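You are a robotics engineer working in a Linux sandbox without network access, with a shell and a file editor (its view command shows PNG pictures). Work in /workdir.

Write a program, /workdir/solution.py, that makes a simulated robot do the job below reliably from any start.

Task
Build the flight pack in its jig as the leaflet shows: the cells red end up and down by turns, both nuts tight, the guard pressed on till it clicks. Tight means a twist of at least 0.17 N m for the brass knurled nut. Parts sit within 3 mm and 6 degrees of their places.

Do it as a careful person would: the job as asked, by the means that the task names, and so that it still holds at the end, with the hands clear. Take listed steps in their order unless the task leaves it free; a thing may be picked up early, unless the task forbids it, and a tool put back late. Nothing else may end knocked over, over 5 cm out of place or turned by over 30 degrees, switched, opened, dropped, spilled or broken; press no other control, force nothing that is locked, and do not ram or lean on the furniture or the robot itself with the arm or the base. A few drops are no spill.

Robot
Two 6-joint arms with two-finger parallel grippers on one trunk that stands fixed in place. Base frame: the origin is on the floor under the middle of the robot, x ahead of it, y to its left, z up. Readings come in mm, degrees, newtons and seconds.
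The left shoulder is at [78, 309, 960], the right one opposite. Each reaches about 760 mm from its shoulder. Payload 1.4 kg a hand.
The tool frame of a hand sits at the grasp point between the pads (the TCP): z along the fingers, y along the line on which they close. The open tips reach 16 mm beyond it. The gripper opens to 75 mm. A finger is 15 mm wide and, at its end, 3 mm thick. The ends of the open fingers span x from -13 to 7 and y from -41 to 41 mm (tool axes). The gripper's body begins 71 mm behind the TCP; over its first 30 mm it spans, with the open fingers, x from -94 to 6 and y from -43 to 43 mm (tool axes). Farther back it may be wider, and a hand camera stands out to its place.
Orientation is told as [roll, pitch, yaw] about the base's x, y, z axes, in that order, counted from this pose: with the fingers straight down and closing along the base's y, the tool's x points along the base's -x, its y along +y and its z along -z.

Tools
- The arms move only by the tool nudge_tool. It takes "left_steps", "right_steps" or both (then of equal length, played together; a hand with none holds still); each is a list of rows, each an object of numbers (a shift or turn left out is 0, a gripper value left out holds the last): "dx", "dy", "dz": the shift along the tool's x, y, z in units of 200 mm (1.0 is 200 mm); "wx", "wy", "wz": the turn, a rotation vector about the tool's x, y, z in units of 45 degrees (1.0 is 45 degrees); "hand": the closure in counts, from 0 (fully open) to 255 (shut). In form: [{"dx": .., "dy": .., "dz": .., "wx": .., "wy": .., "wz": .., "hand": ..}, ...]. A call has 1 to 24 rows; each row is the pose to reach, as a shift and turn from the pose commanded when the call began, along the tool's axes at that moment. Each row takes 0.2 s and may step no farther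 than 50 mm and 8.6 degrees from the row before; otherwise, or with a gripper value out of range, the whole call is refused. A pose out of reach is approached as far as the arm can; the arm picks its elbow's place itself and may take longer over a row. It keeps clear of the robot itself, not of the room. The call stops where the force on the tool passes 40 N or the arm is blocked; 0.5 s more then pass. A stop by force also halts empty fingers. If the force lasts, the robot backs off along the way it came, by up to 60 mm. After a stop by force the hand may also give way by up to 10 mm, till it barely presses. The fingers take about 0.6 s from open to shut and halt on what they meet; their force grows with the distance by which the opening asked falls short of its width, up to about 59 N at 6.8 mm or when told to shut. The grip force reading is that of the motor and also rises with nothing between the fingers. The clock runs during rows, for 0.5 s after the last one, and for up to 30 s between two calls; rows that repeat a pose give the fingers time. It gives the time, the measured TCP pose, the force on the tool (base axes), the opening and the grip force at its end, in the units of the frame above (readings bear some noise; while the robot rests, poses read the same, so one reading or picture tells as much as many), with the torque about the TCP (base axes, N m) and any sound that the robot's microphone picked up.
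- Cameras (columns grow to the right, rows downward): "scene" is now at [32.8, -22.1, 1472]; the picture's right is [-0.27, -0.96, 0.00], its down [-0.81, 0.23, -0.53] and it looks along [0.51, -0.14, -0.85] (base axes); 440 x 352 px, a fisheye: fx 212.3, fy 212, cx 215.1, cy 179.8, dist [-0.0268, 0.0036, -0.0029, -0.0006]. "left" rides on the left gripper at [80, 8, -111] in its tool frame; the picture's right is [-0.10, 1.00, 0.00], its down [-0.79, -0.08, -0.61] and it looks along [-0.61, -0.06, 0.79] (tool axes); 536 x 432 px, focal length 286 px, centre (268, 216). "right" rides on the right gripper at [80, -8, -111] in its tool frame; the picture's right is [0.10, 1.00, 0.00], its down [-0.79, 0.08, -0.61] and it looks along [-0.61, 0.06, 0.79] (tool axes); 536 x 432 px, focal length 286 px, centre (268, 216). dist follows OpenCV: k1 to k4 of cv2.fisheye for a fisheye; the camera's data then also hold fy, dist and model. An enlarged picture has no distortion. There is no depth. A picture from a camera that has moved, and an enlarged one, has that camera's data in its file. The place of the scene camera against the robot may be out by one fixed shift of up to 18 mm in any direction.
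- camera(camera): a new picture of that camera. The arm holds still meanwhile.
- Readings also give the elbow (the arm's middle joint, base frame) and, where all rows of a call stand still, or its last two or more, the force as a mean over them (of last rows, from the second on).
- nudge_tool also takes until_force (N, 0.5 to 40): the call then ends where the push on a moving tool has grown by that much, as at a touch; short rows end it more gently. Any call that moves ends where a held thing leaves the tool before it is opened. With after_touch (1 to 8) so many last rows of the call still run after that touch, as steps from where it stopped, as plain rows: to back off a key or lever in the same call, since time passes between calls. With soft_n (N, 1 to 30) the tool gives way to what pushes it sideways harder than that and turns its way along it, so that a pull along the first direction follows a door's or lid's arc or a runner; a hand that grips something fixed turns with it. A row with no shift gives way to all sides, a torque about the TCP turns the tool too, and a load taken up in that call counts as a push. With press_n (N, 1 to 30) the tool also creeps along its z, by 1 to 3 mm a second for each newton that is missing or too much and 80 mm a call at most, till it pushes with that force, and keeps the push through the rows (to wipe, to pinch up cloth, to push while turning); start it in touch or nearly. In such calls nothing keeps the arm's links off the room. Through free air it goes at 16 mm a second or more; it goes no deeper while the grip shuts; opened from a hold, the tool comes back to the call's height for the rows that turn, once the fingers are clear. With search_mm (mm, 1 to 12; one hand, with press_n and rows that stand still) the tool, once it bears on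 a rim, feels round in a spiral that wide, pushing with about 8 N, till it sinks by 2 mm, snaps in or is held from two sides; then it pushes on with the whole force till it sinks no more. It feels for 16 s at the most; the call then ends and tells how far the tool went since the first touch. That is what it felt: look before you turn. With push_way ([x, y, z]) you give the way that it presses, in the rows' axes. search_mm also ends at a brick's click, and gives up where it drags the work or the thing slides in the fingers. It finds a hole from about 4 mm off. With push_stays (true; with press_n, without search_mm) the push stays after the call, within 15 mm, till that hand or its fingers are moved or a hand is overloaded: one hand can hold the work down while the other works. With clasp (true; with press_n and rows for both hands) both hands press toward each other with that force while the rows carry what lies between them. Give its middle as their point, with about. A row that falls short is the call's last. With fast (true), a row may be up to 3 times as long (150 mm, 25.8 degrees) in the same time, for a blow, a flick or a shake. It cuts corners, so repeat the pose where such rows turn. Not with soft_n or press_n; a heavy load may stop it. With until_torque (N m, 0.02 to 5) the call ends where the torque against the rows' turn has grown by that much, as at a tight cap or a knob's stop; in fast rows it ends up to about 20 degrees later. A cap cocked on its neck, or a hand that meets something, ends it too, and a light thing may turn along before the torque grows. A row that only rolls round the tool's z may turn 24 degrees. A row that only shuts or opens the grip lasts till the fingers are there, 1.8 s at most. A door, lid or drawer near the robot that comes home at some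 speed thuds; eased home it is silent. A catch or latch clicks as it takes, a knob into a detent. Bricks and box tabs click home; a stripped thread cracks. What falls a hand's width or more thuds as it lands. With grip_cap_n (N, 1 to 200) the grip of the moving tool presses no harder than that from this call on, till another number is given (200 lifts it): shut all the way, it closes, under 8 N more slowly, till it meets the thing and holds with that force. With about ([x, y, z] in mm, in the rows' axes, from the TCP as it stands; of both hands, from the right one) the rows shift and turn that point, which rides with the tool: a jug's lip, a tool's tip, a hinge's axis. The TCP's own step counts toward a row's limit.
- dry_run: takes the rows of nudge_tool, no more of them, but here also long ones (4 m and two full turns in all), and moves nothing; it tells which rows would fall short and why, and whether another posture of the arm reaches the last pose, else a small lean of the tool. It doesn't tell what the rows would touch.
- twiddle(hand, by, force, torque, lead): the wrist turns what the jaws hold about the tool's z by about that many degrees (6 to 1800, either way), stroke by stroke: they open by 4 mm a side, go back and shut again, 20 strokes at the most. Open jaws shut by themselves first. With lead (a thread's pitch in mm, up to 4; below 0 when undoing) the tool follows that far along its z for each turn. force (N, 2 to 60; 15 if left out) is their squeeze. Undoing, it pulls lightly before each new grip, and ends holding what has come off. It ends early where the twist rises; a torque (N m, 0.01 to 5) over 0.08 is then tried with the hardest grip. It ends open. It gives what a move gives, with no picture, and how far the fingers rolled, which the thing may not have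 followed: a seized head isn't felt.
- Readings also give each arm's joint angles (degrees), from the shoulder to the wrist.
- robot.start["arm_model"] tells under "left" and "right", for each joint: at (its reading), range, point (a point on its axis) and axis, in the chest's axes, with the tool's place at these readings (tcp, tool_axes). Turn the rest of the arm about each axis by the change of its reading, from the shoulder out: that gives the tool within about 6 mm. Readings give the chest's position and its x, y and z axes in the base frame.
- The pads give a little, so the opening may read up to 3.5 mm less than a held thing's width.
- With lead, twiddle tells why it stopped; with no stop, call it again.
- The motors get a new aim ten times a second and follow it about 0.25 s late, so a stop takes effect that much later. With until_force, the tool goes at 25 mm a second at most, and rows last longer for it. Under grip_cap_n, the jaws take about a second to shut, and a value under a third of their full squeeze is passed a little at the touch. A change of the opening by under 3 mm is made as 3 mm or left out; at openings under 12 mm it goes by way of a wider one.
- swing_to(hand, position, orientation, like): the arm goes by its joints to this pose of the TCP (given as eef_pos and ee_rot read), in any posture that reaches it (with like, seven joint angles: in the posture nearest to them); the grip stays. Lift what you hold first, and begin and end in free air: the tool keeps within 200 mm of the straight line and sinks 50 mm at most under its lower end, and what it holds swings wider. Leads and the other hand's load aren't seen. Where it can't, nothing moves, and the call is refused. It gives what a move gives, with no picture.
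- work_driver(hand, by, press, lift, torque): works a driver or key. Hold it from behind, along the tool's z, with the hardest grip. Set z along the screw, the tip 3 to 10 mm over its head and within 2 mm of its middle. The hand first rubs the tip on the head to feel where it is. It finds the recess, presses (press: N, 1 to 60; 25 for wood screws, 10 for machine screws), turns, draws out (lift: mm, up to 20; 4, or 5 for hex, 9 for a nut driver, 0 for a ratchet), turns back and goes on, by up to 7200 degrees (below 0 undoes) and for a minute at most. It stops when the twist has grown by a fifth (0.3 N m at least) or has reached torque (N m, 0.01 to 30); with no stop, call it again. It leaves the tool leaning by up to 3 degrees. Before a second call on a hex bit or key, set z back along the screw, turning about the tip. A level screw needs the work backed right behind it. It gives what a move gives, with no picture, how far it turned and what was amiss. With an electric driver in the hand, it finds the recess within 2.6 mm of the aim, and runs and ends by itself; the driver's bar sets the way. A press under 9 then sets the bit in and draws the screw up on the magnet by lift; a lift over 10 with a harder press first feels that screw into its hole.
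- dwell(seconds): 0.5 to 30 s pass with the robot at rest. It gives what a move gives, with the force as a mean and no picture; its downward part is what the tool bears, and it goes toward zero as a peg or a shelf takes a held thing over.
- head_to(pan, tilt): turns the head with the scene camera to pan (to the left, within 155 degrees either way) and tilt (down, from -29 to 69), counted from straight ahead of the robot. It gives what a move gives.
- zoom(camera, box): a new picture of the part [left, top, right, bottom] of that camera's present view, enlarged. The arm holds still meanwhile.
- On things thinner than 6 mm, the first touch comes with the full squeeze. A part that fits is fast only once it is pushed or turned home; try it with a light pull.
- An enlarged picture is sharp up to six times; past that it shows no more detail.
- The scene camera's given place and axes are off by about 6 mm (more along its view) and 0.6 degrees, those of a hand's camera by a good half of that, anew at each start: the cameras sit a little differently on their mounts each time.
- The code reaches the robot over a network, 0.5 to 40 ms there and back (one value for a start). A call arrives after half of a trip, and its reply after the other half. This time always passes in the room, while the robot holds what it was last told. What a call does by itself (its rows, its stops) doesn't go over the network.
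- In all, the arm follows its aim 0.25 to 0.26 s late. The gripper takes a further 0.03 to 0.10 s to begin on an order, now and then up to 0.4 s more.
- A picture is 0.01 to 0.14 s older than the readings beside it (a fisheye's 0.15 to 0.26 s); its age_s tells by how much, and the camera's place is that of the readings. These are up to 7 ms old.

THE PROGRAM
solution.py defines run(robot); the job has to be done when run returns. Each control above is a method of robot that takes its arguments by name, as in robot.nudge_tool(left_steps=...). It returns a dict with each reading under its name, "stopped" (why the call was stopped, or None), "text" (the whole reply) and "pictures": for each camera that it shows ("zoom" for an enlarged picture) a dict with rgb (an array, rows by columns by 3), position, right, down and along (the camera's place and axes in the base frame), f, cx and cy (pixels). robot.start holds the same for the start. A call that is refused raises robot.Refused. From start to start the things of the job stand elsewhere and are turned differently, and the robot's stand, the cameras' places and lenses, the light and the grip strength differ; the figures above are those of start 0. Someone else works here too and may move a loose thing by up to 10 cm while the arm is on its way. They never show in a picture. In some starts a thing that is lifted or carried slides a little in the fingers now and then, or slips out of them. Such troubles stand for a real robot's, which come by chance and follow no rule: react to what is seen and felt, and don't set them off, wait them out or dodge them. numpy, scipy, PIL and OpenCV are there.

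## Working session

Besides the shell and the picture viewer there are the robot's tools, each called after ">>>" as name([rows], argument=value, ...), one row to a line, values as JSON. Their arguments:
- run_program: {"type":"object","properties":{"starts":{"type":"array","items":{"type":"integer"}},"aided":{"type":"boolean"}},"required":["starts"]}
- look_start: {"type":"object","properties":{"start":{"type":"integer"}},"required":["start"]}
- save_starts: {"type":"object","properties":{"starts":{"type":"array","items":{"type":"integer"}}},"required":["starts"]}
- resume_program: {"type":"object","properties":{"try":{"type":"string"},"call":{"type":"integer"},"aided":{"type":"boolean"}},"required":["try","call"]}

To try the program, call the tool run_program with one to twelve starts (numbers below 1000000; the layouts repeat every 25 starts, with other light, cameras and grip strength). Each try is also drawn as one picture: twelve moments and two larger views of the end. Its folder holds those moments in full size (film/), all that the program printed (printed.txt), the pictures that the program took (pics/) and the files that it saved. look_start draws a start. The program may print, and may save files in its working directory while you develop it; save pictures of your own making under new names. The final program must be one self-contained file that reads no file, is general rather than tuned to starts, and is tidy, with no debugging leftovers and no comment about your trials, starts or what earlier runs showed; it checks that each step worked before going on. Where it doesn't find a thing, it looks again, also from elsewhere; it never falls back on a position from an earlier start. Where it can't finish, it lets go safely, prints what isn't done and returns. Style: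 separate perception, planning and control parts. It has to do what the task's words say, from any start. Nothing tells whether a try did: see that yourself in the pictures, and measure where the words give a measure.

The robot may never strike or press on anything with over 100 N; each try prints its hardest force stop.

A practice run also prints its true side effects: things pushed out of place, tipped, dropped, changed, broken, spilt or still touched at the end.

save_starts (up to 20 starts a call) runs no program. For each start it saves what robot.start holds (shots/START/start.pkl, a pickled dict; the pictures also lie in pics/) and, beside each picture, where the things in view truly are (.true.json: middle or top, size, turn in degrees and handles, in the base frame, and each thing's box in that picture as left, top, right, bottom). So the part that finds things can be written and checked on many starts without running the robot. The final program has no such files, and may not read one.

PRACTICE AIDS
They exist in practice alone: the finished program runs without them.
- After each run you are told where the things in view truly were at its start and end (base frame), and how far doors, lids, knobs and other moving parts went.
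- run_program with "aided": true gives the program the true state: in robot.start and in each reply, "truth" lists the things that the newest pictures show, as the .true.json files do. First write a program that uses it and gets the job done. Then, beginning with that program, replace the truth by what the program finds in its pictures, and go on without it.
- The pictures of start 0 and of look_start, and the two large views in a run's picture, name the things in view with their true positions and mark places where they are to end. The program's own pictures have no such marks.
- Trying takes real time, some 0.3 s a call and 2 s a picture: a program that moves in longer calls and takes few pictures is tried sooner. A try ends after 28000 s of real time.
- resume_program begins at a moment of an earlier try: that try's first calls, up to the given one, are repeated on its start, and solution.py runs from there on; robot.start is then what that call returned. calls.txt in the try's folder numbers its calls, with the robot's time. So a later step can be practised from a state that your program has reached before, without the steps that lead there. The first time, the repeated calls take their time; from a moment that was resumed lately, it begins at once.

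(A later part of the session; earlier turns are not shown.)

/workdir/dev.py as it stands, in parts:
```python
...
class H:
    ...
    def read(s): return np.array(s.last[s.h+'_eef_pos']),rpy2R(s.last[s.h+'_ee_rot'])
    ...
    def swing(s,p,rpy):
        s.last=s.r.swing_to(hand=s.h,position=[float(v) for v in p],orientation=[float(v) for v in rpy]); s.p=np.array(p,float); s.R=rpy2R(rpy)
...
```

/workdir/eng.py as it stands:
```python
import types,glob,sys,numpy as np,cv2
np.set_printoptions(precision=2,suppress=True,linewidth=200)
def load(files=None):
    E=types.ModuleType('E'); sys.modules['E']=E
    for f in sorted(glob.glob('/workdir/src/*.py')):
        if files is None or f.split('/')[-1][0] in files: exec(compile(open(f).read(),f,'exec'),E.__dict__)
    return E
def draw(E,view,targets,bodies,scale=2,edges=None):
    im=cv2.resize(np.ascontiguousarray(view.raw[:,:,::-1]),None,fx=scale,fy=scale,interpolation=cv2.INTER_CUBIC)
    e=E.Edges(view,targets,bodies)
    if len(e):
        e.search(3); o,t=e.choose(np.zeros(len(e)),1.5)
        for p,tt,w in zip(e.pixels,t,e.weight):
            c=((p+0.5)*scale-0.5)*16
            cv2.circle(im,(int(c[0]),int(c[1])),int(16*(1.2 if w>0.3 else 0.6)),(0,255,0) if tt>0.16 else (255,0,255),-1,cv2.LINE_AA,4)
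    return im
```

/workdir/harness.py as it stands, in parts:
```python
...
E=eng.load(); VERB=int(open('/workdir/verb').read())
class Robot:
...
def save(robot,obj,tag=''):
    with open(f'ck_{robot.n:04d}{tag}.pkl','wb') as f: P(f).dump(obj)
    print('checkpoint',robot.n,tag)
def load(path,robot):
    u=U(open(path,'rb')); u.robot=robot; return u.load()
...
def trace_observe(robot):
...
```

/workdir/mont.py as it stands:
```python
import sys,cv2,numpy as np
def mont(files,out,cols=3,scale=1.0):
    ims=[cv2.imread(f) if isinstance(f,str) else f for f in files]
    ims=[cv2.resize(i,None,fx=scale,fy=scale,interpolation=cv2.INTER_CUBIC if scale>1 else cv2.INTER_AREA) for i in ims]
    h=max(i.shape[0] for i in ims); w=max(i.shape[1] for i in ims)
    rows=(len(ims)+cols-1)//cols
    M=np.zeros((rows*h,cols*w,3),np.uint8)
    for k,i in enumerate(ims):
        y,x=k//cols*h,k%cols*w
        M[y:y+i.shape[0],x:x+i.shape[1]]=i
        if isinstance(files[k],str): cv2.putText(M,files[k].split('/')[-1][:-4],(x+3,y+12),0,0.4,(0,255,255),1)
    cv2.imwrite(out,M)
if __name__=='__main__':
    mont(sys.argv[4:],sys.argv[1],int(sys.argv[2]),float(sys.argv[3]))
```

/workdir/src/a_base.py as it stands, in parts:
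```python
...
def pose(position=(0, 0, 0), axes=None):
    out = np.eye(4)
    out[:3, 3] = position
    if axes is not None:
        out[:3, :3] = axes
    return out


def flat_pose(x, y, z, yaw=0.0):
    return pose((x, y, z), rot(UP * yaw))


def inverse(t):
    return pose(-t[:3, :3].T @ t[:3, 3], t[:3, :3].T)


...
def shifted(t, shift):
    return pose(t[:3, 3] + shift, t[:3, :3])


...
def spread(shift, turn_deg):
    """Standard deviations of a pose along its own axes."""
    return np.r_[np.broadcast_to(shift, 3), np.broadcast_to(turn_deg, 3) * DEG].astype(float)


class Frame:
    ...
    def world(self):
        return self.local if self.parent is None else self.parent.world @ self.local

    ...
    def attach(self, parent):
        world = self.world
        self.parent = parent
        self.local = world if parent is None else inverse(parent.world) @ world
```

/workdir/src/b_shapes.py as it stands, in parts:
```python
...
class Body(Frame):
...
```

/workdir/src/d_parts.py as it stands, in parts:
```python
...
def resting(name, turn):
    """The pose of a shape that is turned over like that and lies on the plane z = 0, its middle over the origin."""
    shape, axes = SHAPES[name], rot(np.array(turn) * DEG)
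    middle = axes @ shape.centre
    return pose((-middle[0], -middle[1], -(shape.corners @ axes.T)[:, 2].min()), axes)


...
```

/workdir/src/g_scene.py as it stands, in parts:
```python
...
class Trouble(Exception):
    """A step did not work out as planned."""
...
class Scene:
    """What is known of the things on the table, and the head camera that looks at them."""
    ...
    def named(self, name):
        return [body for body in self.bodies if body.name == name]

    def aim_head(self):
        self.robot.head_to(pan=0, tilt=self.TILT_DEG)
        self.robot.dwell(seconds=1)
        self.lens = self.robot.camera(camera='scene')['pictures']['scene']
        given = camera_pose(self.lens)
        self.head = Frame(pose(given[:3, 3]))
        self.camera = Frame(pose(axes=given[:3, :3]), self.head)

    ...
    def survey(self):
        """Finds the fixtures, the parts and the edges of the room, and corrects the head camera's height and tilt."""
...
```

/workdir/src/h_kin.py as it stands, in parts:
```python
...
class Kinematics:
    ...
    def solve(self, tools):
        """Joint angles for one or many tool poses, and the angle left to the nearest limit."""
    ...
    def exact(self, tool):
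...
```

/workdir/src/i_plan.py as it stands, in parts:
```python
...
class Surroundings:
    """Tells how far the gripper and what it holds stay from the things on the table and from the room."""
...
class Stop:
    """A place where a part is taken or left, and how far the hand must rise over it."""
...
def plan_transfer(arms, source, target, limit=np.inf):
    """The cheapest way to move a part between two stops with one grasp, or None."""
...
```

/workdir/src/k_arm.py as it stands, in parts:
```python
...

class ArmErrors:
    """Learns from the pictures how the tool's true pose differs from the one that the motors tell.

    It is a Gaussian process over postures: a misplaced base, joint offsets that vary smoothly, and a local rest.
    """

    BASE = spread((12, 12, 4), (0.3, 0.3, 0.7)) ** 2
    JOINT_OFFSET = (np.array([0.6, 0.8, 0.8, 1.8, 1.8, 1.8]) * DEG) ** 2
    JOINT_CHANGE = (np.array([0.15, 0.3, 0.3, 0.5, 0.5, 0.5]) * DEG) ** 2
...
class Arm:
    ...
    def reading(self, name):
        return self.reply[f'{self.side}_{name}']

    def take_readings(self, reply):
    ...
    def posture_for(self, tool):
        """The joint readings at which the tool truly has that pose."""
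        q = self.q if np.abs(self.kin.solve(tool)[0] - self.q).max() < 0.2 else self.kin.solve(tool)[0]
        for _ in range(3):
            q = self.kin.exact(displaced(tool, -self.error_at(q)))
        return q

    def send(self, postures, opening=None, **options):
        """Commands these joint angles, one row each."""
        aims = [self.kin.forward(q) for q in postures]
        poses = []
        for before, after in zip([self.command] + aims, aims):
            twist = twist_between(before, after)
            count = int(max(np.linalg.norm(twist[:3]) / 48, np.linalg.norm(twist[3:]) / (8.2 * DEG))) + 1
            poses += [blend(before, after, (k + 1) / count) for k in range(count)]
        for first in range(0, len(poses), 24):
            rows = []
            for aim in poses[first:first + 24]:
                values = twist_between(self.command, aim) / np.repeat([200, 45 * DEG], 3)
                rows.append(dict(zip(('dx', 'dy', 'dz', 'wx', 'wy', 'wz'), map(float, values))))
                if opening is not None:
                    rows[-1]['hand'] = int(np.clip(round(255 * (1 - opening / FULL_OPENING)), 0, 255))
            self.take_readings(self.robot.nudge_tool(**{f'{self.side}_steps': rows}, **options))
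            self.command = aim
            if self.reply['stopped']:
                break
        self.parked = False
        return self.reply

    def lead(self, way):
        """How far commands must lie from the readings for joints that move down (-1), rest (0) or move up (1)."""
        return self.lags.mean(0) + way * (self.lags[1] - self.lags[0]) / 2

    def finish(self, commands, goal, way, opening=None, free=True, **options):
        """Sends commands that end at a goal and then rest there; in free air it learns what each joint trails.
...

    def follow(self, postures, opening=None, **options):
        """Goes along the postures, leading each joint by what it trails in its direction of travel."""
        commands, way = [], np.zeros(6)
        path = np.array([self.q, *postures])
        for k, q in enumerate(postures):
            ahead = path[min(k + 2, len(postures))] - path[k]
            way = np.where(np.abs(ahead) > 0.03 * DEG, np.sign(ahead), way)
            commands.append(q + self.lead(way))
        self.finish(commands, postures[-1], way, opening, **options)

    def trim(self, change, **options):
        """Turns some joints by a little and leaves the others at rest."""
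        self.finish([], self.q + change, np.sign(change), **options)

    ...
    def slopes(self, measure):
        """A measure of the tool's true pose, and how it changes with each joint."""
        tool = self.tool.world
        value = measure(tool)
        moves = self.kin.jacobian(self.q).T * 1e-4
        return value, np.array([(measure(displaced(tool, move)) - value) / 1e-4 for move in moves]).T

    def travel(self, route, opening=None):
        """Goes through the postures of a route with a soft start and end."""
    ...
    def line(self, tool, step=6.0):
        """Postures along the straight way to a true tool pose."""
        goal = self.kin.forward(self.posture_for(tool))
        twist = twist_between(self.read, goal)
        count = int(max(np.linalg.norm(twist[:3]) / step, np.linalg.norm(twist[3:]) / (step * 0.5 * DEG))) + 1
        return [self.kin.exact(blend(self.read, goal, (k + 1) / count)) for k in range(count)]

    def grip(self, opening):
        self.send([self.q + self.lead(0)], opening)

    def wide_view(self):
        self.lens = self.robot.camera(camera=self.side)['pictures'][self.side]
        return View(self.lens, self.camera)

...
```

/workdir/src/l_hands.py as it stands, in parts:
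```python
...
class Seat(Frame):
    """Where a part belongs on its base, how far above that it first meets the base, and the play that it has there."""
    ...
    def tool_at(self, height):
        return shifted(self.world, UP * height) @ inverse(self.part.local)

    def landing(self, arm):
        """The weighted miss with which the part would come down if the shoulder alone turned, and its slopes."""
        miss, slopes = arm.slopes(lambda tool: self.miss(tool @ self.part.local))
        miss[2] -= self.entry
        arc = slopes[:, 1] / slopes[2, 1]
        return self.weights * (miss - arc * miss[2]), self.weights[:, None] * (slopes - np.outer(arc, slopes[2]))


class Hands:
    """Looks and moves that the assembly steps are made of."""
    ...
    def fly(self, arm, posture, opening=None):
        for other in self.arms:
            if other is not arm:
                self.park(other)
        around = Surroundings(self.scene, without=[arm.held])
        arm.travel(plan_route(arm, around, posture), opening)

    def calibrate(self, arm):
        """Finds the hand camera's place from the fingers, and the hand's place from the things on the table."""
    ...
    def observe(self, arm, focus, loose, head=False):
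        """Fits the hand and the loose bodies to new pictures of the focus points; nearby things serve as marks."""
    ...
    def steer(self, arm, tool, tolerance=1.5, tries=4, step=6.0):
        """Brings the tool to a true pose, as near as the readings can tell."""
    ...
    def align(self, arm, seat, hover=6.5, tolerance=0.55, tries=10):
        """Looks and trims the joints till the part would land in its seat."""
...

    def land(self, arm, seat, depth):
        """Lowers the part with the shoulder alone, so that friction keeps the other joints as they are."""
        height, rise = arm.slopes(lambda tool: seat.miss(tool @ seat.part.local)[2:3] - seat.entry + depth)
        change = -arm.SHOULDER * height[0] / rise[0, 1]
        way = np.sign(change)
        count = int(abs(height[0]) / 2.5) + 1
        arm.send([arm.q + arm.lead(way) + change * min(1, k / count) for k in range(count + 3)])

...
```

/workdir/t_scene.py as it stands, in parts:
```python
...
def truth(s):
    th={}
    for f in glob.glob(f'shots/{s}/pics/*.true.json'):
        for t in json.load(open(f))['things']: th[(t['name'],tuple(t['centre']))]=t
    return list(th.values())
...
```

>>> resume_program(try="013_start1", call=51)

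```text
start 1: the program ran to its end; ended at 149 s after 80 calls; force stops 0; side effects: pack shell is still touched; picture: runs/021_start1/film.png
truly, at the start (base frame, mm): cell shell middle [388.0, -329.0, 786.0], turned -90.0 degrees; lithium cell middle [478.0, 164.0, 776.0], turned -90.0 degrees; lithium cell middle [478.0, 216.0, 776.0], turned -90.0 degrees; lithium cell middle [534.0, 113.0, 776.0], turned -90.0 degrees; lithium cell middle [534.0, 216.0, 776.0], turned -90.0 degrees; lithium cell middle [478.0, 112.0, 776.0], turned -90.0 degrees; orange spacer frame middle [456.0, -311.0, 745.0], turned -90.0 degrees; green contact board middle [623.0, -288.0, 750.0], turned -31.0 degrees; blue pack cover middle [398.0, -81.0, 745.0], turned -68.0 degrees; brass knurled nut middle [428.0, 72.0, 746.0], turned 86.0 degrees; brass knurled nut middle [413.0, 194.0, 746.0], turned -107.0 degrees; red connector guard middle [446.0, 288.0, 747.0], turned -82.0 degrees
truly, at the end (base frame, mm): cell shell middle [526.0, -70.0, 803.0], turned -90.0 degrees; lithium cell middle [534.0, 113.0, 776.0], turned -90.0 degrees; orange spacer frame middle [456.0, -311.0, 745.0], turned -90.0 degrees; green contact board middle [623.0, -288.0, 750.0], turned -31.0 degrees; blue pack cover middle [398.0, -81.0, 745.0], turned -68.0 degrees; red connector guard middle [446.0, 288.0, 747.0], turned -82.0 degrees; flight pack leaflet middle [730.0, -52.0, 885.0], turned -88.0 degrees
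   land [-0.85 -6.31  0.   -0.37 -0.14 -0.09] h 4.0 trim [ 0.   -0.27  0.   -0.66  0.56  0.  ] got [-0.02 -0.05 -0.   -0.64  0.58 -0.02]
look [-0.62  1.22 12.97  0.24 -0.28 -0.06] land [ 0.06 -0.39  0.   -0.07 -0.23 -0.15]
landed [ 0.45 -0.54  7.8  -0.18 -0.55 -0.09] dq [ 0.01  0.58  0.09 -0.1   0.03  0.03] F [-0.6, -0.1, 1.0] 97.3
seen [ 0.14 -0.32  8.69 -0.24 -0.48 -0.09]
   land [ 3.49 -2.65  0.   -0.22 -0.03  0.66] h 6.7 trim [ 0.    0.    0.   -0.54 -0.33  0.32] got [ 0.04 -0.05  0.2  -0.56 -0.21  0.12]
   land [ 1.19 -0.08  0.   -0.08  0.12  0.46] h 6.3 trim [ 0.    0.    0.    0.   -0.16  0.  ] got [-0.03 -0.    0.21  0.01 -0.06  0.01]
   land [ 1.74 -1.48  0.   -0.12  0.13  0.43] h 5.1 trim [ 0.    0.    0.   -0.27 -0.16  0.  ] got [-0.05 -0.01  0.08 -0.31 -0.16  0.01]
look [-0.84  1.66 14.34  0.42  0.69  0.19] land [ 0.04 -0.48  0.   -0.06  0.22  0.47]
landed [ 0.8  -0.54  6.51 -0.12  0.41  0.19] dq [-0.05  0.65  0.52 -0.53  0.03 -0.06] F [-0.5, -0.4, 0.3] 113.5
seen [ 0.36 -0.38  7.18 -0.18  0.47  0.21]
   land [ 3.04 -4.    0.   -0.38 -0.15  0.36] h 3.8 trim [ 0.   -0.26  0.   -0.63 -0.19  0.  ] got [-0.07 -0.06 -0.21 -0.32 -0.09 -0.01]
   land [ 0.69 -0.65  0.   -0.25  0.02  0.34] h 5.4 trim [ 0.    0.    0.   -0.11  0.    0.  ] got [-0.02 -0.01 -0.01 -0.11 -0.02  0.01]
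look [-0.74  2.12 14.78  0.09  0.27  0.16] land [ 0.33  0.03  0.   -0.21  0.    0.38]
landed [ 0.33  0.3   7.85 -0.61 -0.05  0.11] dq [-0.01  1.04 -0.45  0.2   0.02  0.03] F [-1.5, -0.6, -0.6] 127.8
seen [ 0.29  0.25  8.05 -0.68 -0.03  0.16]
   land [ 1.39 -1.53  0.   -0.25 -0.09 -0.37] h 9.8 trim [ 0.    0.36  0.   -0.26 -0.11  0.  ] got [-0.02  0.24 -0.11 -0.37 -0.2   0.02]
   land [-0.96  0.54  0.   -0.13  0.05 -0.35] h 8.4 trim [0.   0.   0.   0.12 0.11 0.  ] got [-0.06 -0.03  0.28 -0.15  0.08 -0.05]
   land [-0.32  0.78  0.   -0.13  0.05 -0.37] h 7.2 trim [0.   0.   0.   0.11 0.   0.  ] got [-0.05 -0.02  0.    0.02 -0.06 -0.02]
   land [-0.34  0.72  0.   -0.14  0.06 -0.37] h 7.2 trim [0.  0.  0.  0.1 0.  0. ] got [-0.01  0.   -0.   -0.01 -0.    0.05]
look [-1.24  2.98 16.19  0.4   0.42 -0.14] land [-0.16  0.65  0.   -0.14  0.04 -0.34]
landed [-0.32 -0.91  6.97 -0.55 -0.08 -0.1 ] dq [0.12 1.08 0.01 0.01 0.08 0.06] F [-1.4, -0.7, -0.2] 146.8
seen [ 0.31 -0.26  7.76 -0.5  -0.03 -0.11]
[[-0.39 -2.35 -0.35 -0.59 -0.75 -0.37]
 [ 0.45  1.41  0.2   0.45  0.47  0.49]]
```

```bash
cd /workdir; cat runs/021_start1/printed.txt | cut -c1-200 | head -32
```

```text
   land [-0.85 -6.31  0.   -0.37 -0.14 -0.09] h 4.0 trim [ 0.   -0.27  0.   -0.66  0.56  0.  ] got [-0.02 -0.05 -0.   -0.64  0.58 -0.02]
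look [-0.62  1.22 12.97  0.24 -0.28 -0.06] land [ 0.06 -0.39  0.   -0.07 -0.23 -0.15]
landed [ 0.45 -0.54  7.8  -0.18 -0.55 -0.09] dq [ 0.01  0.58  0.09 -0.1   0.03  0.03] F [-0.6, -0.1, 1.0] 97.3
seen [ 0.14 -0.32  8.69 -0.24 -0.48 -0.09]
   land [ 3.49 -2.65  0.   -0.22 -0.03  0.66] h 6.7 trim [ 0.    0.    0.   -0.54 -0.33  0.32] got [ 0.04 -0.05  0.2  -0.56 -0.21  0.12]
   land [ 1.19 -0.08  0.   -0.08  0.12  0.46] h 6.3 trim [ 0.    0.    0.    0.   -0.16  0.  ] got [-0.03 -0.    0.21  0.01 -0.06  0.01]
   land [ 1.74 -1.48  0.   -0.12  0.13  0.43] h 5.1 trim [ 0.    0.    0.   -0.27 -0.16  0.  ] got [-0.05 -0.01  0.08 -0.31 -0.16  0.01]
look [-0.84  1.66 14.34  0.42  0.69  0.19] land [ 0.04 -0.48  0.   -0.06  0.22  0.47]
landed [ 0.8  -0.54  6.51 -0.12  0.41  0.19] dq [-0.05  0.65  0.52 -0.53  0.03 -0.06] F [-0.5, -0.4, 0.3] 113.5
seen [ 0.36 -0.38  7.18 -0.18  0.47  0.21]
   land [ 3.04 -4.    0.   -0.38 -0.15  0.36] h 3.8 trim [ 0.   -0.26  0.   -0.63 -0.19  0.  ] got [-0.07 -0.06 -0.21 -0.32 -0.09 -0.01]
   land [ 0.69 -0.65  0.   -0.25  0.02  0.34] h 5.4 trim [ 0.    0.    0.   -0.11  0.    0.  ] got [-0.02 -0.01 -0.01 -0.11 -0.02  0.01]
look [-0.74  2.12 14.78  0.09  0.27  0.16] land [ 0.33  0.03  0.   -0.21  0.    0.38]
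landed [ 0.33  0.3   7.85 -0.61 -0.05  0.11] dq [-0.01  1.04 -0.45  0.2   0.02  0.03] F [-1.5, -0.6, -0.6] 127.8
seen [ 0.29  0.25  8.05 -0.68 -0.03  0.16]
   land [ 1.39 -1.53  0.   -0.25 -0.09 -0.37] h 9.8 trim [ 0.    0.36  0.   -0.26 -0.11  0.  ] got [-0.02  0.24 -0.11 -0.37 -0.2   0.02]
   land [-0.96  0.54  0.   -0.13  0.05 -0.35] h 8.4 trim [0.   0.   0.   0.12 0.11 0.  ] got [-0.06 -0.03  0.28 -0.15  0.08 -0.05]
   land [-0.32  0.78  0.   -0.13  0.05 -0.37] h 7.2 trim [0.   0.   0.   0.11 0.   0.  ] got [-0.05 -0.02  0.    0.02 -0.06 -0.02]
   land [-0.34  0.72  0.   -0.14  0.06 -0.37] h 7.2 trim [0.  0.  0.  0.1 0.  0. ] got [-0.01  0.   -0.   -0.01 -0.    0.05]
look [-1.24  2.98 16.19  0.4   0.42 -0.14] land [-0.16  0.65  0.   -0.14  0.04 -0.34]
landed [-0.32 -0.91  6.97 -0.55 -0.08 -0.1 ] dq [0.12 1.08 0.01 0.01 0.08 0.06] F [-1.4, -0.7, -0.2] 146.8
seen [ 0.31 -0.26  7.76 -0.5  -0.03 -0.11]
[[-0.39 -2.35 -0.35 -0.59 -0.75 -0.37]
 [ 0.45  1.41  0.2   0.45  0.47  0.49]]
```

```bash
cd /workdir; python3 - <<'EOF'
p='src/k_arm.py'; s=open(p).read()
a=s.index("    def follow(self"); b=s.index("    def trim(self")
s=s[:a]+'''    def follow(self, postures, opening=None, rest=True, **options):
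        """Goes along the postures, leading each joint by what it trails in its direction of travel."""
        commands, way = [], np.zeros(6)
        path = np.array([self.q, *postures])
        for k, q in enumerate(postures):
            ahead = path[min(k + 2, len(postures))] - path[k]
            way = np.where(np.abs(ahead) > 0.1 * DEG, np.sign(ahead), way)
            commands.append(q + self.lead(way))
        if rest:
            self.finish(commands, postures[-1], way, opening, **options)
        else:
            self.send(commands + commands[-1:], opening)

    def relax(self):
        self.send([self.q + self.lead(0) + self.SHOULDER * waver * DEG for waver in (0.5, 0)])

'''+s[b:]
a=s.index("    def grip(self"); b=s.index("    def wide_view(self")
s=s[:a]+'''    def grip(self, opening):
        rows = [{'hand': closure(opening)}]
        self.take_readings(self.robot.nudge_tool(**{f'{self.side}_steps': rows}))

'''+s[b:]
s=s.replace("rows[-1]['hand'] = int(np.clip(round(255 * (1 - opening / FULL_OPENING)), 0, 255))","rows[-1]['hand'] = closure(opening)")
s=s.replace("class ArmErrors:",'''def closure(opening):
    return int(np.clip(round(255 * (1 - opening / FULL_OPENING)), 0, 255))


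class ArmErrors:''')
open(p,'w').write(s)

p='src/l_hands.py'; s=open(p).read()
a=s.index("    def land(self")
s=s[:a]+'''    def swing(self, arm, seat, height):
        """Raises or lowers the part with the shoulder alone, so that friction keeps the other joints as they are."""
        miss, rise = arm.slopes(lambda tool: seat.miss(tool @ seat.part.local)[2:3] - height)
        change = -arm.SHOULDER * miss[0] / rise[0, 1]
        count = int(abs(miss[0]) / 2.5) + 1
        arm.send([arm.q + arm.lead(np.sign(change)) + change * min(1, k / count) for k in range(count + 3)])

    def lower(self, arm, seat, height, stage=14.0):
        """Takes the part straight down in short stages; tells whether it got there."""
        while seat.height > height + 4:
            start = seat.height
            aim = start - (start - height) / np.ceil((start - height) / stage)
            arm.follow(arm.line(seat.tool_at(aim), 5), rest=False)
            if seat.height > (start + aim) / 2 + 1:
                return False
        return True

    def engage(self, arm, seat):
        """Sets the part into the mouth of its seat."""
        for _ in range(6):
            self.align(arm, seat)
            self.swing(arm, seat, seat.entry - 6)
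            self.observe(arm, seat.focus, {seat.part: spread(1, 1)}, head=True)
            if seat.height < seat.entry - 2.5:
                return
            arm.follow(arm.line(seat.tool_at(seat.entry + 8)))
        raise Trouble(f'the {seat.part.name} does not enter its seat')

    def press_home(self, arm, seat):
        """Slides an engaged part down to its seat, rocking it where it catches."""
        for count in range(5):
            if self.lower(arm, seat, 0):
                arm.follow(arm.line(seat.tool_at(-3 - count), 3), rest=False)
                self.observe(arm, seat.focus, {seat.part: spread(1, 1)}, head=True)
                if seat.height < 1.0:
                    return
            self.rock(arm)
        raise Trouble(f'the {seat.part.name} does not go home')

    def rock(self, arm):
        """Circles with the wrist while the arm keeps pressing."""
        base = arm.kin.exact(arm.command)
        angles = np.arange(1, 13) * np.pi / 3
        circle = np.c_[np.zeros((12, 3)), np.cos(angles), np.sin(angles), np.sin(angles / 2)] * 1.8 * DEG
        arm.send([*(base + circle), base])

    def release(self, arm, base, opening, rise):
        arm.relax()
        arm.grip(opening)
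        arm.held.attach(base)
        arm.held = None
        arm.follow(arm.line(shifted(arm.tool.world, UP * rise)))

    def take(self, part, plan):
        """Picks a part up; gives the pose in which the plan leaves it."""
        arm, rise = plan.arm, plan.source.rise
        hold = inverse(part.world) @ plan.take_tool
        self.fly(arm, arm.posture_for(shifted(plan.take_tool, UP * rise)), plan.take_opening)
        self.observe(arm, part.outline, {part: spread((3, 3, 0.05), (0.05, 0.05, 2))})
        for height in (12, 0, 0):
            goal = shifted(part.world @ hold, UP * height)
            if np.linalg.norm(arm.tool.world[:3, 3] - goal[:3, 3]) > 1.8:
                self.steer(arm, goal)
                self.observe(arm, part.outline, {part: spread((1, 1, 0.05), (0.05, 0.05, 1))})
        arm.grip(0)
        if abs(arm.opening + 0.6 - plan.width) > 2.5:
            arm.grip(plan.take_opening)
            raise Trouble(f'the {part.name} was missed')
        part.attach(arm.tool)
        arm.held = part
        arm.follow(arm.line(shifted(arm.tool.world, UP * rise)))
        self.observe(arm, part.outline, {part: spread(2.5, 3)})
        return plan.leave_tool @ inverse(hold)

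    def bring(self, arm, seat, rise):
        """Carries the part to its seat and holds it just over it."""
        self.fly(arm, arm.posture_for(seat.tool_at(rise)))
        self.observe(arm, np.vstack([seat.focus, seat.part.outline]), {seat.part: spread(1.5, 2)}, head=True)
        if rise > seat.entry + 25:
            self.steer(arm, seat.tool_at(rise - 4), 2)
            if not self.lower(arm, seat, seat.entry + 16):
                raise Trouble(f'the {seat.part.name} is caught above its seat')
        arm.follow(arm.line(seat.tool_at(seat.entry + 7), 4))
'''
open(p,'w').write(s)
open('src/m_job.py','w').write('''class Job:
    """The steps of the leaflet."""

    def __init__(self, robot):
        self.robot = robot
        self.scene = Scene(robot)
        self.hands = Hands(robot, self.scene)
        self.done = []

    def prepare(self):
        for arm in self.hands.arms:
            arm.travel([arm.park_posture])
            arm.parked = True
        self.scene.aim_head()
        self.scene.survey()
        for arm in self.hands.arms:
            self.hands.calibrate(arm)

    def plan(self, parts, goal, rise):
        best = None
        for part in parts:
            source = Stop(part.name, part.world, 30, Surroundings(self.scene), True)
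            around = Surroundings(self.scene, [part], [Body(part.name, part.shape, goal)])
            plan = plan_transfer(self.hands.arms, source, Stop(part.name, goal, rise, around, False),
                                 best[1].cost if best else np.inf)
            best = (part, plan) if plan else best
        if best is None:
            raise Trouble(f'no way to move the {parts[0].name}')
        return best

    def fetch(self, parts, base, local, entry, play, rise):
        part, plan = self.plan(parts, base.world @ local, rise)
        seat = Seat(part, base, self.hands.take(part, plan), entry, play)
        self.hands.bring(plan.arm, seat, rise)
        return seat, plan

    def install(self, parts, base, local, entry, play, rise):
        seat, plan = self.fetch(parts, base, local, entry, play, rise)
        self.hands.engage(plan.arm, seat)
        self.hands.press_home(plan.arm, seat)
        self.hands.release(plan.arm, base, plan.leave_opening, 30)
        seat.part.local = seat.local
        self.done.append(seat.part)

    def loose(self, name):
        return [part for part in self.scene.named(name) if part not in self.done]

    def fit_shell(self):
        self.install(self.loose('shell'), self.scene.named('jig')[0], pose((0, 0, 5.5)), 9, 0.6, 28)

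    def fit_cell(self, pocket):
        rest = (UPRIGHT, OVER)[pocket % 2]
        cells = [cell for cell in self.loose('cell') if (cell.world[2, 2] > 0) == (rest == UPRIGHT)]
        self.install(cells, self.done[0], pose((POCKETS[pocket], 0, 4)) @ resting('cell', rest), 19.9, 0.55, 76)

    def fit_plate(self, name, level):
        self.install(self.loose(name), self.done[0], pose((0, 0, level)), POST_TOP - level, 1.0, POST_TOP - level + 18)
''')
EOF
cat >> harness.py <<'EOF'
def trace(robot):
    D=np.repeat([1,E.DEG],3); trace_observe(robot)
    def wrap(cls,name,after):
        old=getattr(cls,name)
        def f(self,*a,**k):
            n,t=robot.n,robot.t
            r=old(self,*a,**k); print(f'{name} [{n}-{robot.n} t={robot.t:.0f}]',*after(self,r,*a,**k)); return r
        setattr(cls,name,f)
    sm=lambda self,r,arm,seat,*a,**k:(r if r is not None else '',(seat.miss(seat.part.world)/D).round(1),'F',arm.reading('contact_force'))
    for n in('bring','swing','lower','engage','press_home'): wrap(E.Hands,n,sm)
    wrap(E.Hands,'align',lambda self,r,arm,seat,*a,**k:(seat.landing(arm)[0],'h %.1f'%(seat.height-seat.entry)))
    wrap(E.Hands,'take',lambda self,r,part,plan:(part.name,plan.arm.side,'w',plan.arm.opening,'cost %.1f'%plan.cost,'lean %.0f/%.0f'%tuple(np.degrees(np.arccos(-t[2,2])) for t in(plan.take_tool,plan.leave_tool))))
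    wrap(E.Hands,'rock',lambda *a:())
EOF
cat > solution.py <<'EOF'
import sys; sys.path.insert(0,'/workdir')
from harness import *
def run(robot):
    robot=Robot(robot); trace(robot)
    J=E.Job(robot); J.prepare(); save(robot,J)
    J.fit_shell(); save(robot,J)
    for k in(0,2,4,1,3,5): J.fit_cell(k); save(robot,J)
    J.fit_plate('spacer',54.5); save(robot,J)
    J.fit_plate('board',69); save(robot,J)
    J.fit_plate('cover',70.8); save(robot,J)
EOF
```

```text
(no output)
```

>>> run_program(starts=[1])

```text
start 1: the program ran to its end; ended at 736 s after 587 calls; force stops 0; side effects: none; picture: runs/022_start1/film.png
truly, at the start (base frame, mm): cell shell middle [388.0, -329.0, 786.0], turned -90.0 degrees; lithium cell middle [478.0, 164.0, 776.0], turned -90.0 degrees; lithium cell middle [478.0, 216.0, 776.0], turned -90.0 degrees; lithium cell middle [534.0, 113.0, 776.0], turned -90.0 degrees; lithium cell middle [534.0, 216.0, 776.0], turned -90.0 degrees; lithium cell middle [478.0, 112.0, 776.0], turned -90.0 degrees; orange spacer frame middle [456.0, -311.0, 745.0], turned -90.0 degrees; green contact board middle [623.0, -288.0, 750.0], turned -31.0 degrees; blue pack cover middle [398.0, -81.0, 745.0], turned -68.0 degrees; brass knurled nut middle [428.0, 72.0, 746.0], turned 86.0 degrees; brass knurled nut middle [413.0, 194.0, 746.0], turned -107.0 degrees; red connector guard middle [446.0, 288.0, 747.0], turned -82.0 degrees
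truly, at the end (base frame, mm): cell shell middle [526.0, -70.0, 792.0], turned -90.0 degrees; lithium cell middle [526.0, -59.0, 782.0], turned -179.0 degrees; lithium cell middle [526.0, -81.0, 782.0], turned -100.0 degrees; lithium cell middle [527.0, -102.0, 782.0], turned -99.0 degrees; lithium cell middle [527.0, -124.0, 782.0], turned -69.0 degrees; lithium cell middle [526.0, -16.0, 782.0], turned -68.0 degrees; lithium cell middle [526.0, -38.0, 782.0], turned -150.0 degrees; orange spacer frame middle [526.0, -70.0, 806.0], turned 90.0 degrees; green contact board middle [526.0, -70.0, 825.0], turned -90.0 degrees; blue pack cover middle [526.0, -70.0, 822.0], turned -90.0 degrees; brass knurled nut middle [428.0, 72.0, 746.0], turned 86.0 degrees; flight pack leaflet middle [730.0, -52.0, 885.0], turned -88.0 degrees
3-382 t=462]  [-0.6 -1.1 16.3 -0.1  1.  -1. ] F [-2.1, 1.0, -0.6]
lower [382-384 t=465] True [ 2.2 -1.2  1.1 -0.  -0.1 -0.1] F [3.1, -0.9, 2.7]
press_home [382-388 t=466]  [ 0.5  0.1  0.3 -0.1 -0.2  0.3] F [-1.9, 2.2, 2.7]
checkpoint 391 
take [391-405 t=490] cell left w 16.8 cost 7.5 lean 45/45
lower [412-415 t=510] True [-2.  -5.7 29.7 -0.8  0.7 -0.1] F [0.4, -0.7, 1.3]
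bring [405-416 t=512]  [-2.3 -2.1 25.5 -0.5  0.4  0.1] F [0.7, 1.1, 0.3]
align [416-431 t=519] [ 0.31  0.32  0.   -0.15  0.07 -0.  ] h 7.6
swing [431-432 t=522]  [-0.5 -1.3 13.1 -0.7  0.5 -0.1] F [-2.2, 2.0, -0.1]
engage [416-435 t=522]  [-0.7 -0.8 14.1 -1.   0.5  0.1] F [-2.2, 2.0, -0.1]
lower [435-437 t=525] True [ 0.8 -1.5 -0.2 -0.1 -0.1 -0.1] F [0.5, -1.4, 1.9]
press_home [435-441 t=526]  [ 0.3  0.2  0.1 -0.  -0.4  0.1] F [-2.4, 1.6, 0.3]
checkpoint 444 
take [444-461 t=562] spacer right w 26.4 cost 1.4 lean 10/10
bring [461-466 t=578]  [ 0.2  0.3 45.3  0.3 -0.3  0.1] F [-0.1, -0.1, 0.3]
align [466-480 t=587] [ 0.04  0.27  0.   -0.02 -0.58  0.22] h 7.3
swing [480-481 t=590]  [-0.3 -1.1 33.5 -0.5 -1.3  0.2] F [-1.3, 0.0, 0.9]
engage [466-483 t=590]  [ 0.2 -0.6 33.9 -0.5 -1.3  0.1] F [-1.3, 0.0, 0.9]
lower [483-485 t=593] False [-0.6  0.7 20.6  0.2  0.2  0.2] F [0.8, 0.3, 0.8]
rock [485-486 t=596]
lower [486-487 t=598] True [0.  1.1 2.  0.4 0.1 0.2] F [1.4, 0.2, 0.6]
press_home [483-490 t=599]  [-0.3  0.1  0.6  0.3  0.2 -0.1] F [0.9, 0.7, 4.4]
checkpoint 493 
take [493-519 t=645] board right w 20.7 cost 8.4 lean 45/45
bring [519-525 t=662]  [ 1.3 -4.5 25.2 -0.8 -0.1  0.1] F [-0.5, -0.7, -0.1]
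align [525-542 t=673] [ 0.53 -0.2   0.    0.18  0.05 -0.03] h 4.4
swing [542-543 t=676]  [ 1.5 -1.7 18.5 -0.1 -0.2 -0.1] F [0.6, 0.0, 0.7]
engage [525-545 t=676]  [ 1.2 -1.5 19.1 -0.1 -0.2 -0. ] F [0.6, 0.0, 0.7]
lower [545-547 t=679] True [-0.  -0.8 -0.1 -0.  -0.2 -0. ] F [0.5, -0.2, 1.0]
press_home [545-550 t=680]  [ 0.3 -0.2 -0.1 -0.   0.   0.1] F [-0.9, 0.2, 2.6]
checkpoint 553 
take [553-567 t=711] cover right w 26.2 cost 1.2 lean 15/15
bring [567-571 t=721]  [ 0.9 -1.3 24.8 -0.6 -0.2 -0.1] F [1.6, 1.1, 0.7]
align [571-576 t=724] [-0.09  0.46  0.   -0.21 -0.07 -0.18] h 2.9
swing [576-577 t=726]  [ 0.5 -0.8 17.  -1.1 -0.3 -0.1] F [-3.5, -1.2, 0.4]
engage [571-579 t=726]  [ 0.2 -0.5 17.7 -1.  -0.1 -0.1] F [-3.5, -1.2, 0.4]
lower [579-581 t=729] True [-0.3 -1.   2.2  0.1  0.2  0. ] F [-2.5, -0.5, 0.6]
press_home [579-584 t=730]  [-0.3  0.2  0.2 -0.1  0.2 -0.1] F [-4.4, -1.2, 1.1]
checkpoint 587
```

View /workdir/runs/022_start1/film.png

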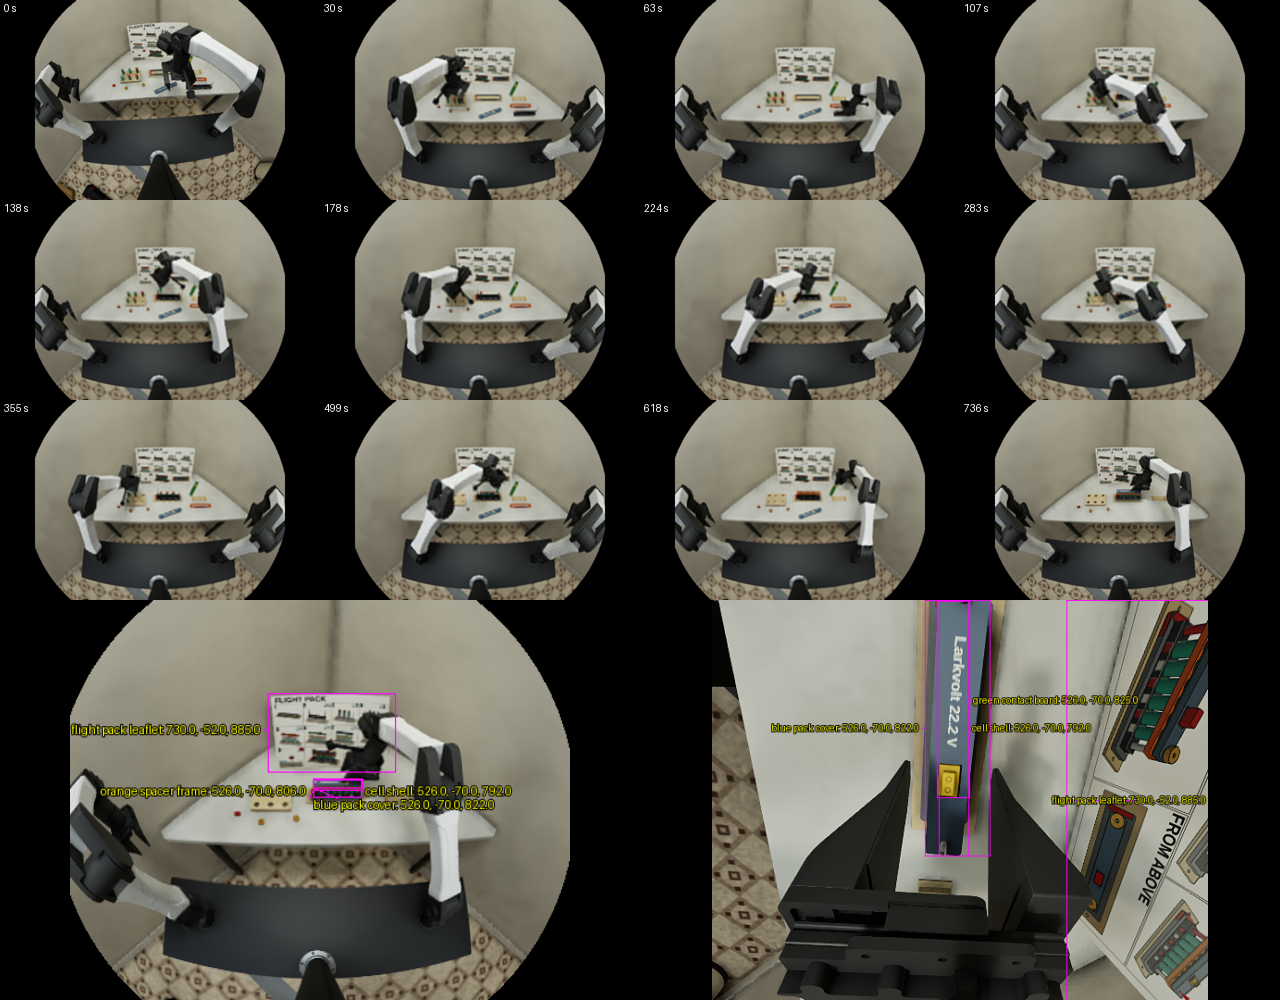

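```bash
cd /workdir; cut -c1-130 runs/022_start1/printed.txt | head -62
```

```text
checkpoint 19 
take [19-29 t=68] shell right w 26.4 cost 1.9 lean 15/15
bring [29-34 t=78]  [ 1.9 -1.6 12.7 -0.4 -0.3  0.1] F [-1.1, -0.5, -0.4]
align [34-53 t=88] [ 0.45 -0.47  0.   -0.04  0.03 -0.01] h 5.2
swing [53-54 t=91]  [ 0.9 -0.6  5.6 -0.3 -0.  -0. ] F [-2.2, -0.8, 0.8]
engage [34-57 t=91]  [ 0.6 -0.6  6.  -0.3  0.  -0. ] F [-2.2, -0.8, 0.8]
lower [57-58 t=92] True [ 0.8 -0.3  1.4 -0.3 -0.1 -0. ] F [-1.8, -0.2, -0.1]
press_home [57-61 t=94]  [ 0.4  0.2  0.2 -0.1 -0.  -0. ] F [2.9, 1.0, 1.8]
checkpoint 64 
take [64-81 t=122] cell right w 17.0 cost 2.0 lean 30/30
lower [90-93 t=142] True [ 1.  -0.8 34.3 -0.5 -0.2  0.1] F [-0.3, -0.6, 1.4]
bring [81-94 t=143]  [ 0.3  1.  30.9  0.   0.  -0.2] F [1.2, -0.2, -0.1]
align [94-109 t=150] [ 0.18 -0.46  0.   -0.27 -0.24  0.  ] h 6.4
swing [109-110 t=153]  [ 0.3 -1.1 13.7 -1.  -0.8  0.1] F [-2.7, -1.2, 1.0]
engage [94-113 t=153]  [ 0.4  0.1 14.5 -1.1 -0.6  0.1] F [-2.7, -1.2, 1.0]
lower [113-115 t=156] True [ 0.   0.4  0.8  0.1 -0.  -0. ] F [-0.2, -0.5, 1.1]
press_home [113-119 t=157]  [0.6 0.3 0.7 0.2 0.1 0.1] F [-1.3, -1.5, 3.5]
checkpoint 122 
take [122-140 t=194] cell left w 17.2 cost 2.7 lean 35/35
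lower [150-153 t=215] True [ 0.2 -0.7 37.9  0.   0.1  0.1] F [1.3, -0.1, 0.7]
bring [140-154 t=218]  [-0.  -0.7 27.9  0.1  0.   0.1] F [-2.9, 1.4, -0.1]
align [154-189 t=235] [ 0.08 -0.1   0.   -0.05  0.2  -0.  ] h 3.1
swing [189-190 t=238]  [-0.7 -1.1 11.7 -0.6  0.9 -0.4] F [-1.0, 2.1, -0.2]
engage [154-193 t=238]  [-0.2 -0.6 12.8 -0.6  0.7 -0.4] F [-1.0, 2.1, -0.2]
lower [193-195 t=241] False [ 0.7  1.2  5.8  0.1  0.2 -0.3] F [0.3, -0.8, -0.3]
rock [195-196 t=244]
lower [196-196 t=244] True [ 1.4  2.2  1.3  0.6 -0.1 -0.2] F [1.9, -1.0, 1.6]
press_home [193-200 t=245]  [ 0.3  0.3  0.6  0.7 -0.  -0.3] F [-1.5, 1.3, 2.6]
checkpoint 203 
take [203-225 t=289] cell right w 17.0 cost 3.8 lean 40/40
lower [232-235 t=306] True [ 0.8 -0.7 34.9 -0.4 -0.2 -0. ] F [0.2, 0.1, 0.7]
bring [225-236 t=309]  [ 0.4 -0.5 26.2 -0.1 -0.1 -0. ] F [-2.2, -0.6, -0.7]
align [236-263 t=323] [ 0.66 -0.09  0.   -0.46  0.05 -0.  ] h 6.0
swing [263-264 t=326]  [-0.8 -1.6 13.5 -1.6  0.  -0.6] F [-1.4, -0.4, 1.0]
engage [236-267 t=326]  [-0.1 -0.9 14.2 -1.7  0.2 -0.6] F [-1.4, -0.4, 1.0]
lower [267-269 t=329] True [-0.3  0.5  0.4 -0.   0.3 -0.2] F [-2.7, -0.6, 2.1]
press_home [267-273 t=330]  [ 0.  -0.2  0.8 -0.1  0.3 -0.2] F [-1.8, 0.0, 3.7]
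checkpoint 276 
take [276-301 t=377] cell left w 17.2 cost 4.0 lean 40/40
lower [307-310 t=393] True [ 1.3  0.7 37.4  0.4 -0.2 -0. ] F [-3.2, 2.2, -0.3]
bring [301-311 t=395]  [ 0.2 -2.1 25.9  0.   0.  -0.1] F [2.1, -0.9, -0.4]
align [311-326 t=402] [ 0.59  0.16  0.   -0.08  0.32 -0.  ] h 8.9
swing [326-327 t=405]  [-0.1 -2.8 13.1 -0.8  1.1 -0.3] F [-1.1, 1.0, 0.2]
engage [311-330 t=405]  [ 0.3 -1.5 14.2 -0.4  1.  -0.4] F [-1.1, 1.0, 0.2]
lower [330-332 t=408] True [ 1.7 -0.3  1.6  0.  -0.  -0.1] F [-0.3, 0.1, 1.2]
press_home [330-336 t=409]  [ 1.4 -0.4  0.3 -0.1 -0.1 -0. ] F [-0.9, 0.2, 2.6]
checkpoint 339 
take [339-354 t=434] cell left w 17.2 cost 5.4 lean 40/40
lower [359-362 t=450] True [-3.9 -5.7 29.4 -0.9  0.8 -0.1] F [-2.5, 1.8, -0.1]
bring [354-363 t=452]  [-0.8 -2.2 25.  -0.3  0.3  0. ] F [2.9, -1.9, -0.5]
align [363-378 t=459] [ 0.58  0.06  0.   -0.07  0.31 -0.  ] h 9.2
swing [378-379 t=462]  [-0.5 -2.  15.6 -0.5  1.  -1. ] F [-2.1, 1.0, -0.6]
engage [363-382 t=462]  [-0.6 -1.1 16.3 -0.1  1.  -1. ] F [-2.1, 1.0, -0.6]
lower [382-384 t=465] True [ 2.2 -1.2  1.1 -0.  -0.1 -0.1] F [3.1, -0.9, 2.7]
press_home [382-388 t=466]  [ 0.5  0.1  0.3 -0.1 -0.2  0.3] F [-1.9, 2.2, 2.7]
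checkpoint 391 
take [391-405 t=490] cell left w 16.8 cost 7.5 lean 45/45
lower [412-415 t=510] True [-2.  -5.7 29.7 -0.8  0.7 -0.1] F [0.4, -0.7, 1.3]
bring [405-416 t=512]  [-2.3 -2.1 25.5 -0.5  0.4  0.1] F [0.7, 1.1, 0.3]
align [416-431 t=519] [ 0.31  0.32  0.   -0.15  0.07 -0.  ] h 7.6
swing [431-432 t=522]  [-0.5 -1.3 13.1 -0.7  0.5 -0.1] F [-2.2, 2.0, -0.1]
engage [416-435 t=522]  [-0.7 -0.8 14.1 -1.   0.5  0.1] F [-2.2, 2.0, -0.1]
```

```bash
cd /workdir; cat > solution.py <<'EOF'
import sys; sys.path.insert(0,'/workdir')
from harness import *
def run(robot):
    robot=Robot(robot,587); trace(robot)
    J=load('/workdir/runs/022_start1/ck_0587.pkl',robot); H=J.hands
    seat,plan=J.fetch(J.loose('nut'),J.done[0],E.pose((-75,0,80.5)),12.5,1.0,30)
    arm=plan.arm
    H.align(arm,seat); save(robot,(J,seat,plan))
    H.swing(arm,seat,seat.entry-6)
    f=H.observe(arm,seat.focus,{seat.part:E.spread(1,1)},head=True); print('seen',seat.miss(seat.part.world)/np.repeat([1,E.DEG],3))
    print([t for t in robot.truth['things'] if 'nut' in t['name']] if isinstance(robot.truth,dict) else [t for t in robot.truth if 'nut' in t['name']])
    axis=seat.world
    for psi in range(-180,181,15):
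        t=axis@E.flat_pose(0,0,0,psi*E.DEG)@E.inverse(axis)@arm.tool.world
        print(psi,round(float(arm.kin.solve(t)[1]/E.DEG)),end='; ')
EOF
```

```text
(no output)
```

>>> resume_program(try="022_start1", call=587, aided=true)

```text
start 1: the program ran to its end; ended at 790 s after 41 calls; force stops 0; side effects: pack nut0 is still touched; picture: runs/023_start1/film.png
truly, at the start (base frame, mm): cell shell middle [388.0, -329.0, 786.0], turned -90.0 degrees; lithium cell middle [478.0, 164.0, 776.0], turned -90.0 degrees; lithium cell middle [478.0, 216.0, 776.0], turned -90.0 degrees; lithium cell middle [534.0, 113.0, 776.0], turned -90.0 degrees; lithium cell middle [534.0, 216.0, 776.0], turned -90.0 degrees; lithium cell middle [478.0, 112.0, 776.0], turned -90.0 degrees; orange spacer frame middle [456.0, -311.0, 745.0], turned -90.0 degrees; green contact board middle [623.0, -288.0, 750.0], turned -31.0 degrees; blue pack cover middle [398.0, -81.0, 745.0], turned -68.0 degrees; brass knurled nut middle [428.0, 72.0, 746.0], turned 86.0 degrees; brass knurled nut middle [413.0, 194.0, 746.0], turned -107.0 degrees; red connector guard middle [446.0, 288.0, 747.0], turned -82.0 degrees
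truly, at the end (base frame, mm): cell shell middle [526.0, -70.0, 792.0], turned -90.0 degrees; lithium cell middle [526.0, -59.0, 782.0], turned -179.0 degrees; lithium cell middle [527.0, -81.0, 782.0], turned -100.0 degrees; lithium cell middle [527.0, -102.0, 782.0], turned -99.0 degrees; lithium cell middle [527.0, -124.0, 782.0], turned -69.0 degrees; lithium cell middle [526.0, -16.0, 782.0], turned -68.0 degrees; lithium cell middle [526.0, -38.0, 782.0], turned -150.0 degrees; orange spacer frame middle [526.0, -70.0, 806.0], turned 90.0 degrees; green contact board middle [526.0, -70.0, 825.0], turned -90.0 degrees; blue pack cover middle [526.0, -70.0, 822.0], turned -90.0 degrees; brass knurled nut middle [525.0, 8.0, 845.0], turned 26.0 degrees; flight pack leaflet middle [730.0, -52.0, 885.0], turned -88.0 degrees
take [587-607 t=770] nut left w 21.8 cost 2.2 lean 30/30
bring [607-613 t=782]  [ 0.2 -1.6 17.  -0.3  0.2 -0.1] F [-0.5, -0.5, -1.4]
align [613-624 t=787] [ 0.43  0.    0.   -0.03  0.17  0.  ] h 4.6
checkpoint 624 
swing [624-625 t=790]  [ 0.  -0.7 10.  -0.3  0.5  0. ] F [-2.9, 0.2, 1.8]
seen [ 0.21 -0.38 10.98 -0.21  0.36  0.08]
[{'name': 'brass knurled nut', 'centre': [525.0, 8.0, 845.0], 'size': [23.0, 23.0, 13.0], 'yaw': 26.0, 'tilt': 0, 'foot_top_z': [839.0, 852.0]}, {'name': 'brass knurled nut', 'centre': [413.0, 194.0, 746.0], 'size': [23.0, 23.0, 13.0], 'yaw': -107.0, 'tilt': 0, 'foot_top_z': [740.0, 753.0]}]
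-180 -64; -165 -67; -150 -68; -135 -67; -120 -63; -105 -56; -90 -48; -75 -38; -60 -27; -45 -16; -30 -1; -15 10; 0 14; 15 17; 30 17; 45 16; 60 13; 75 8; 90 -8; 105 -19; 120 -30; 135 -41; 150 -50; 165 -58; 180 -64;
```

```bash
cd /workdir; ls runs/023_start1/*.jpg | tail -3
```

```text
runs/023_start1/o0620.jpg
runs/023_start1/o0624.jpg
runs/023_start1/o0628.jpg
```

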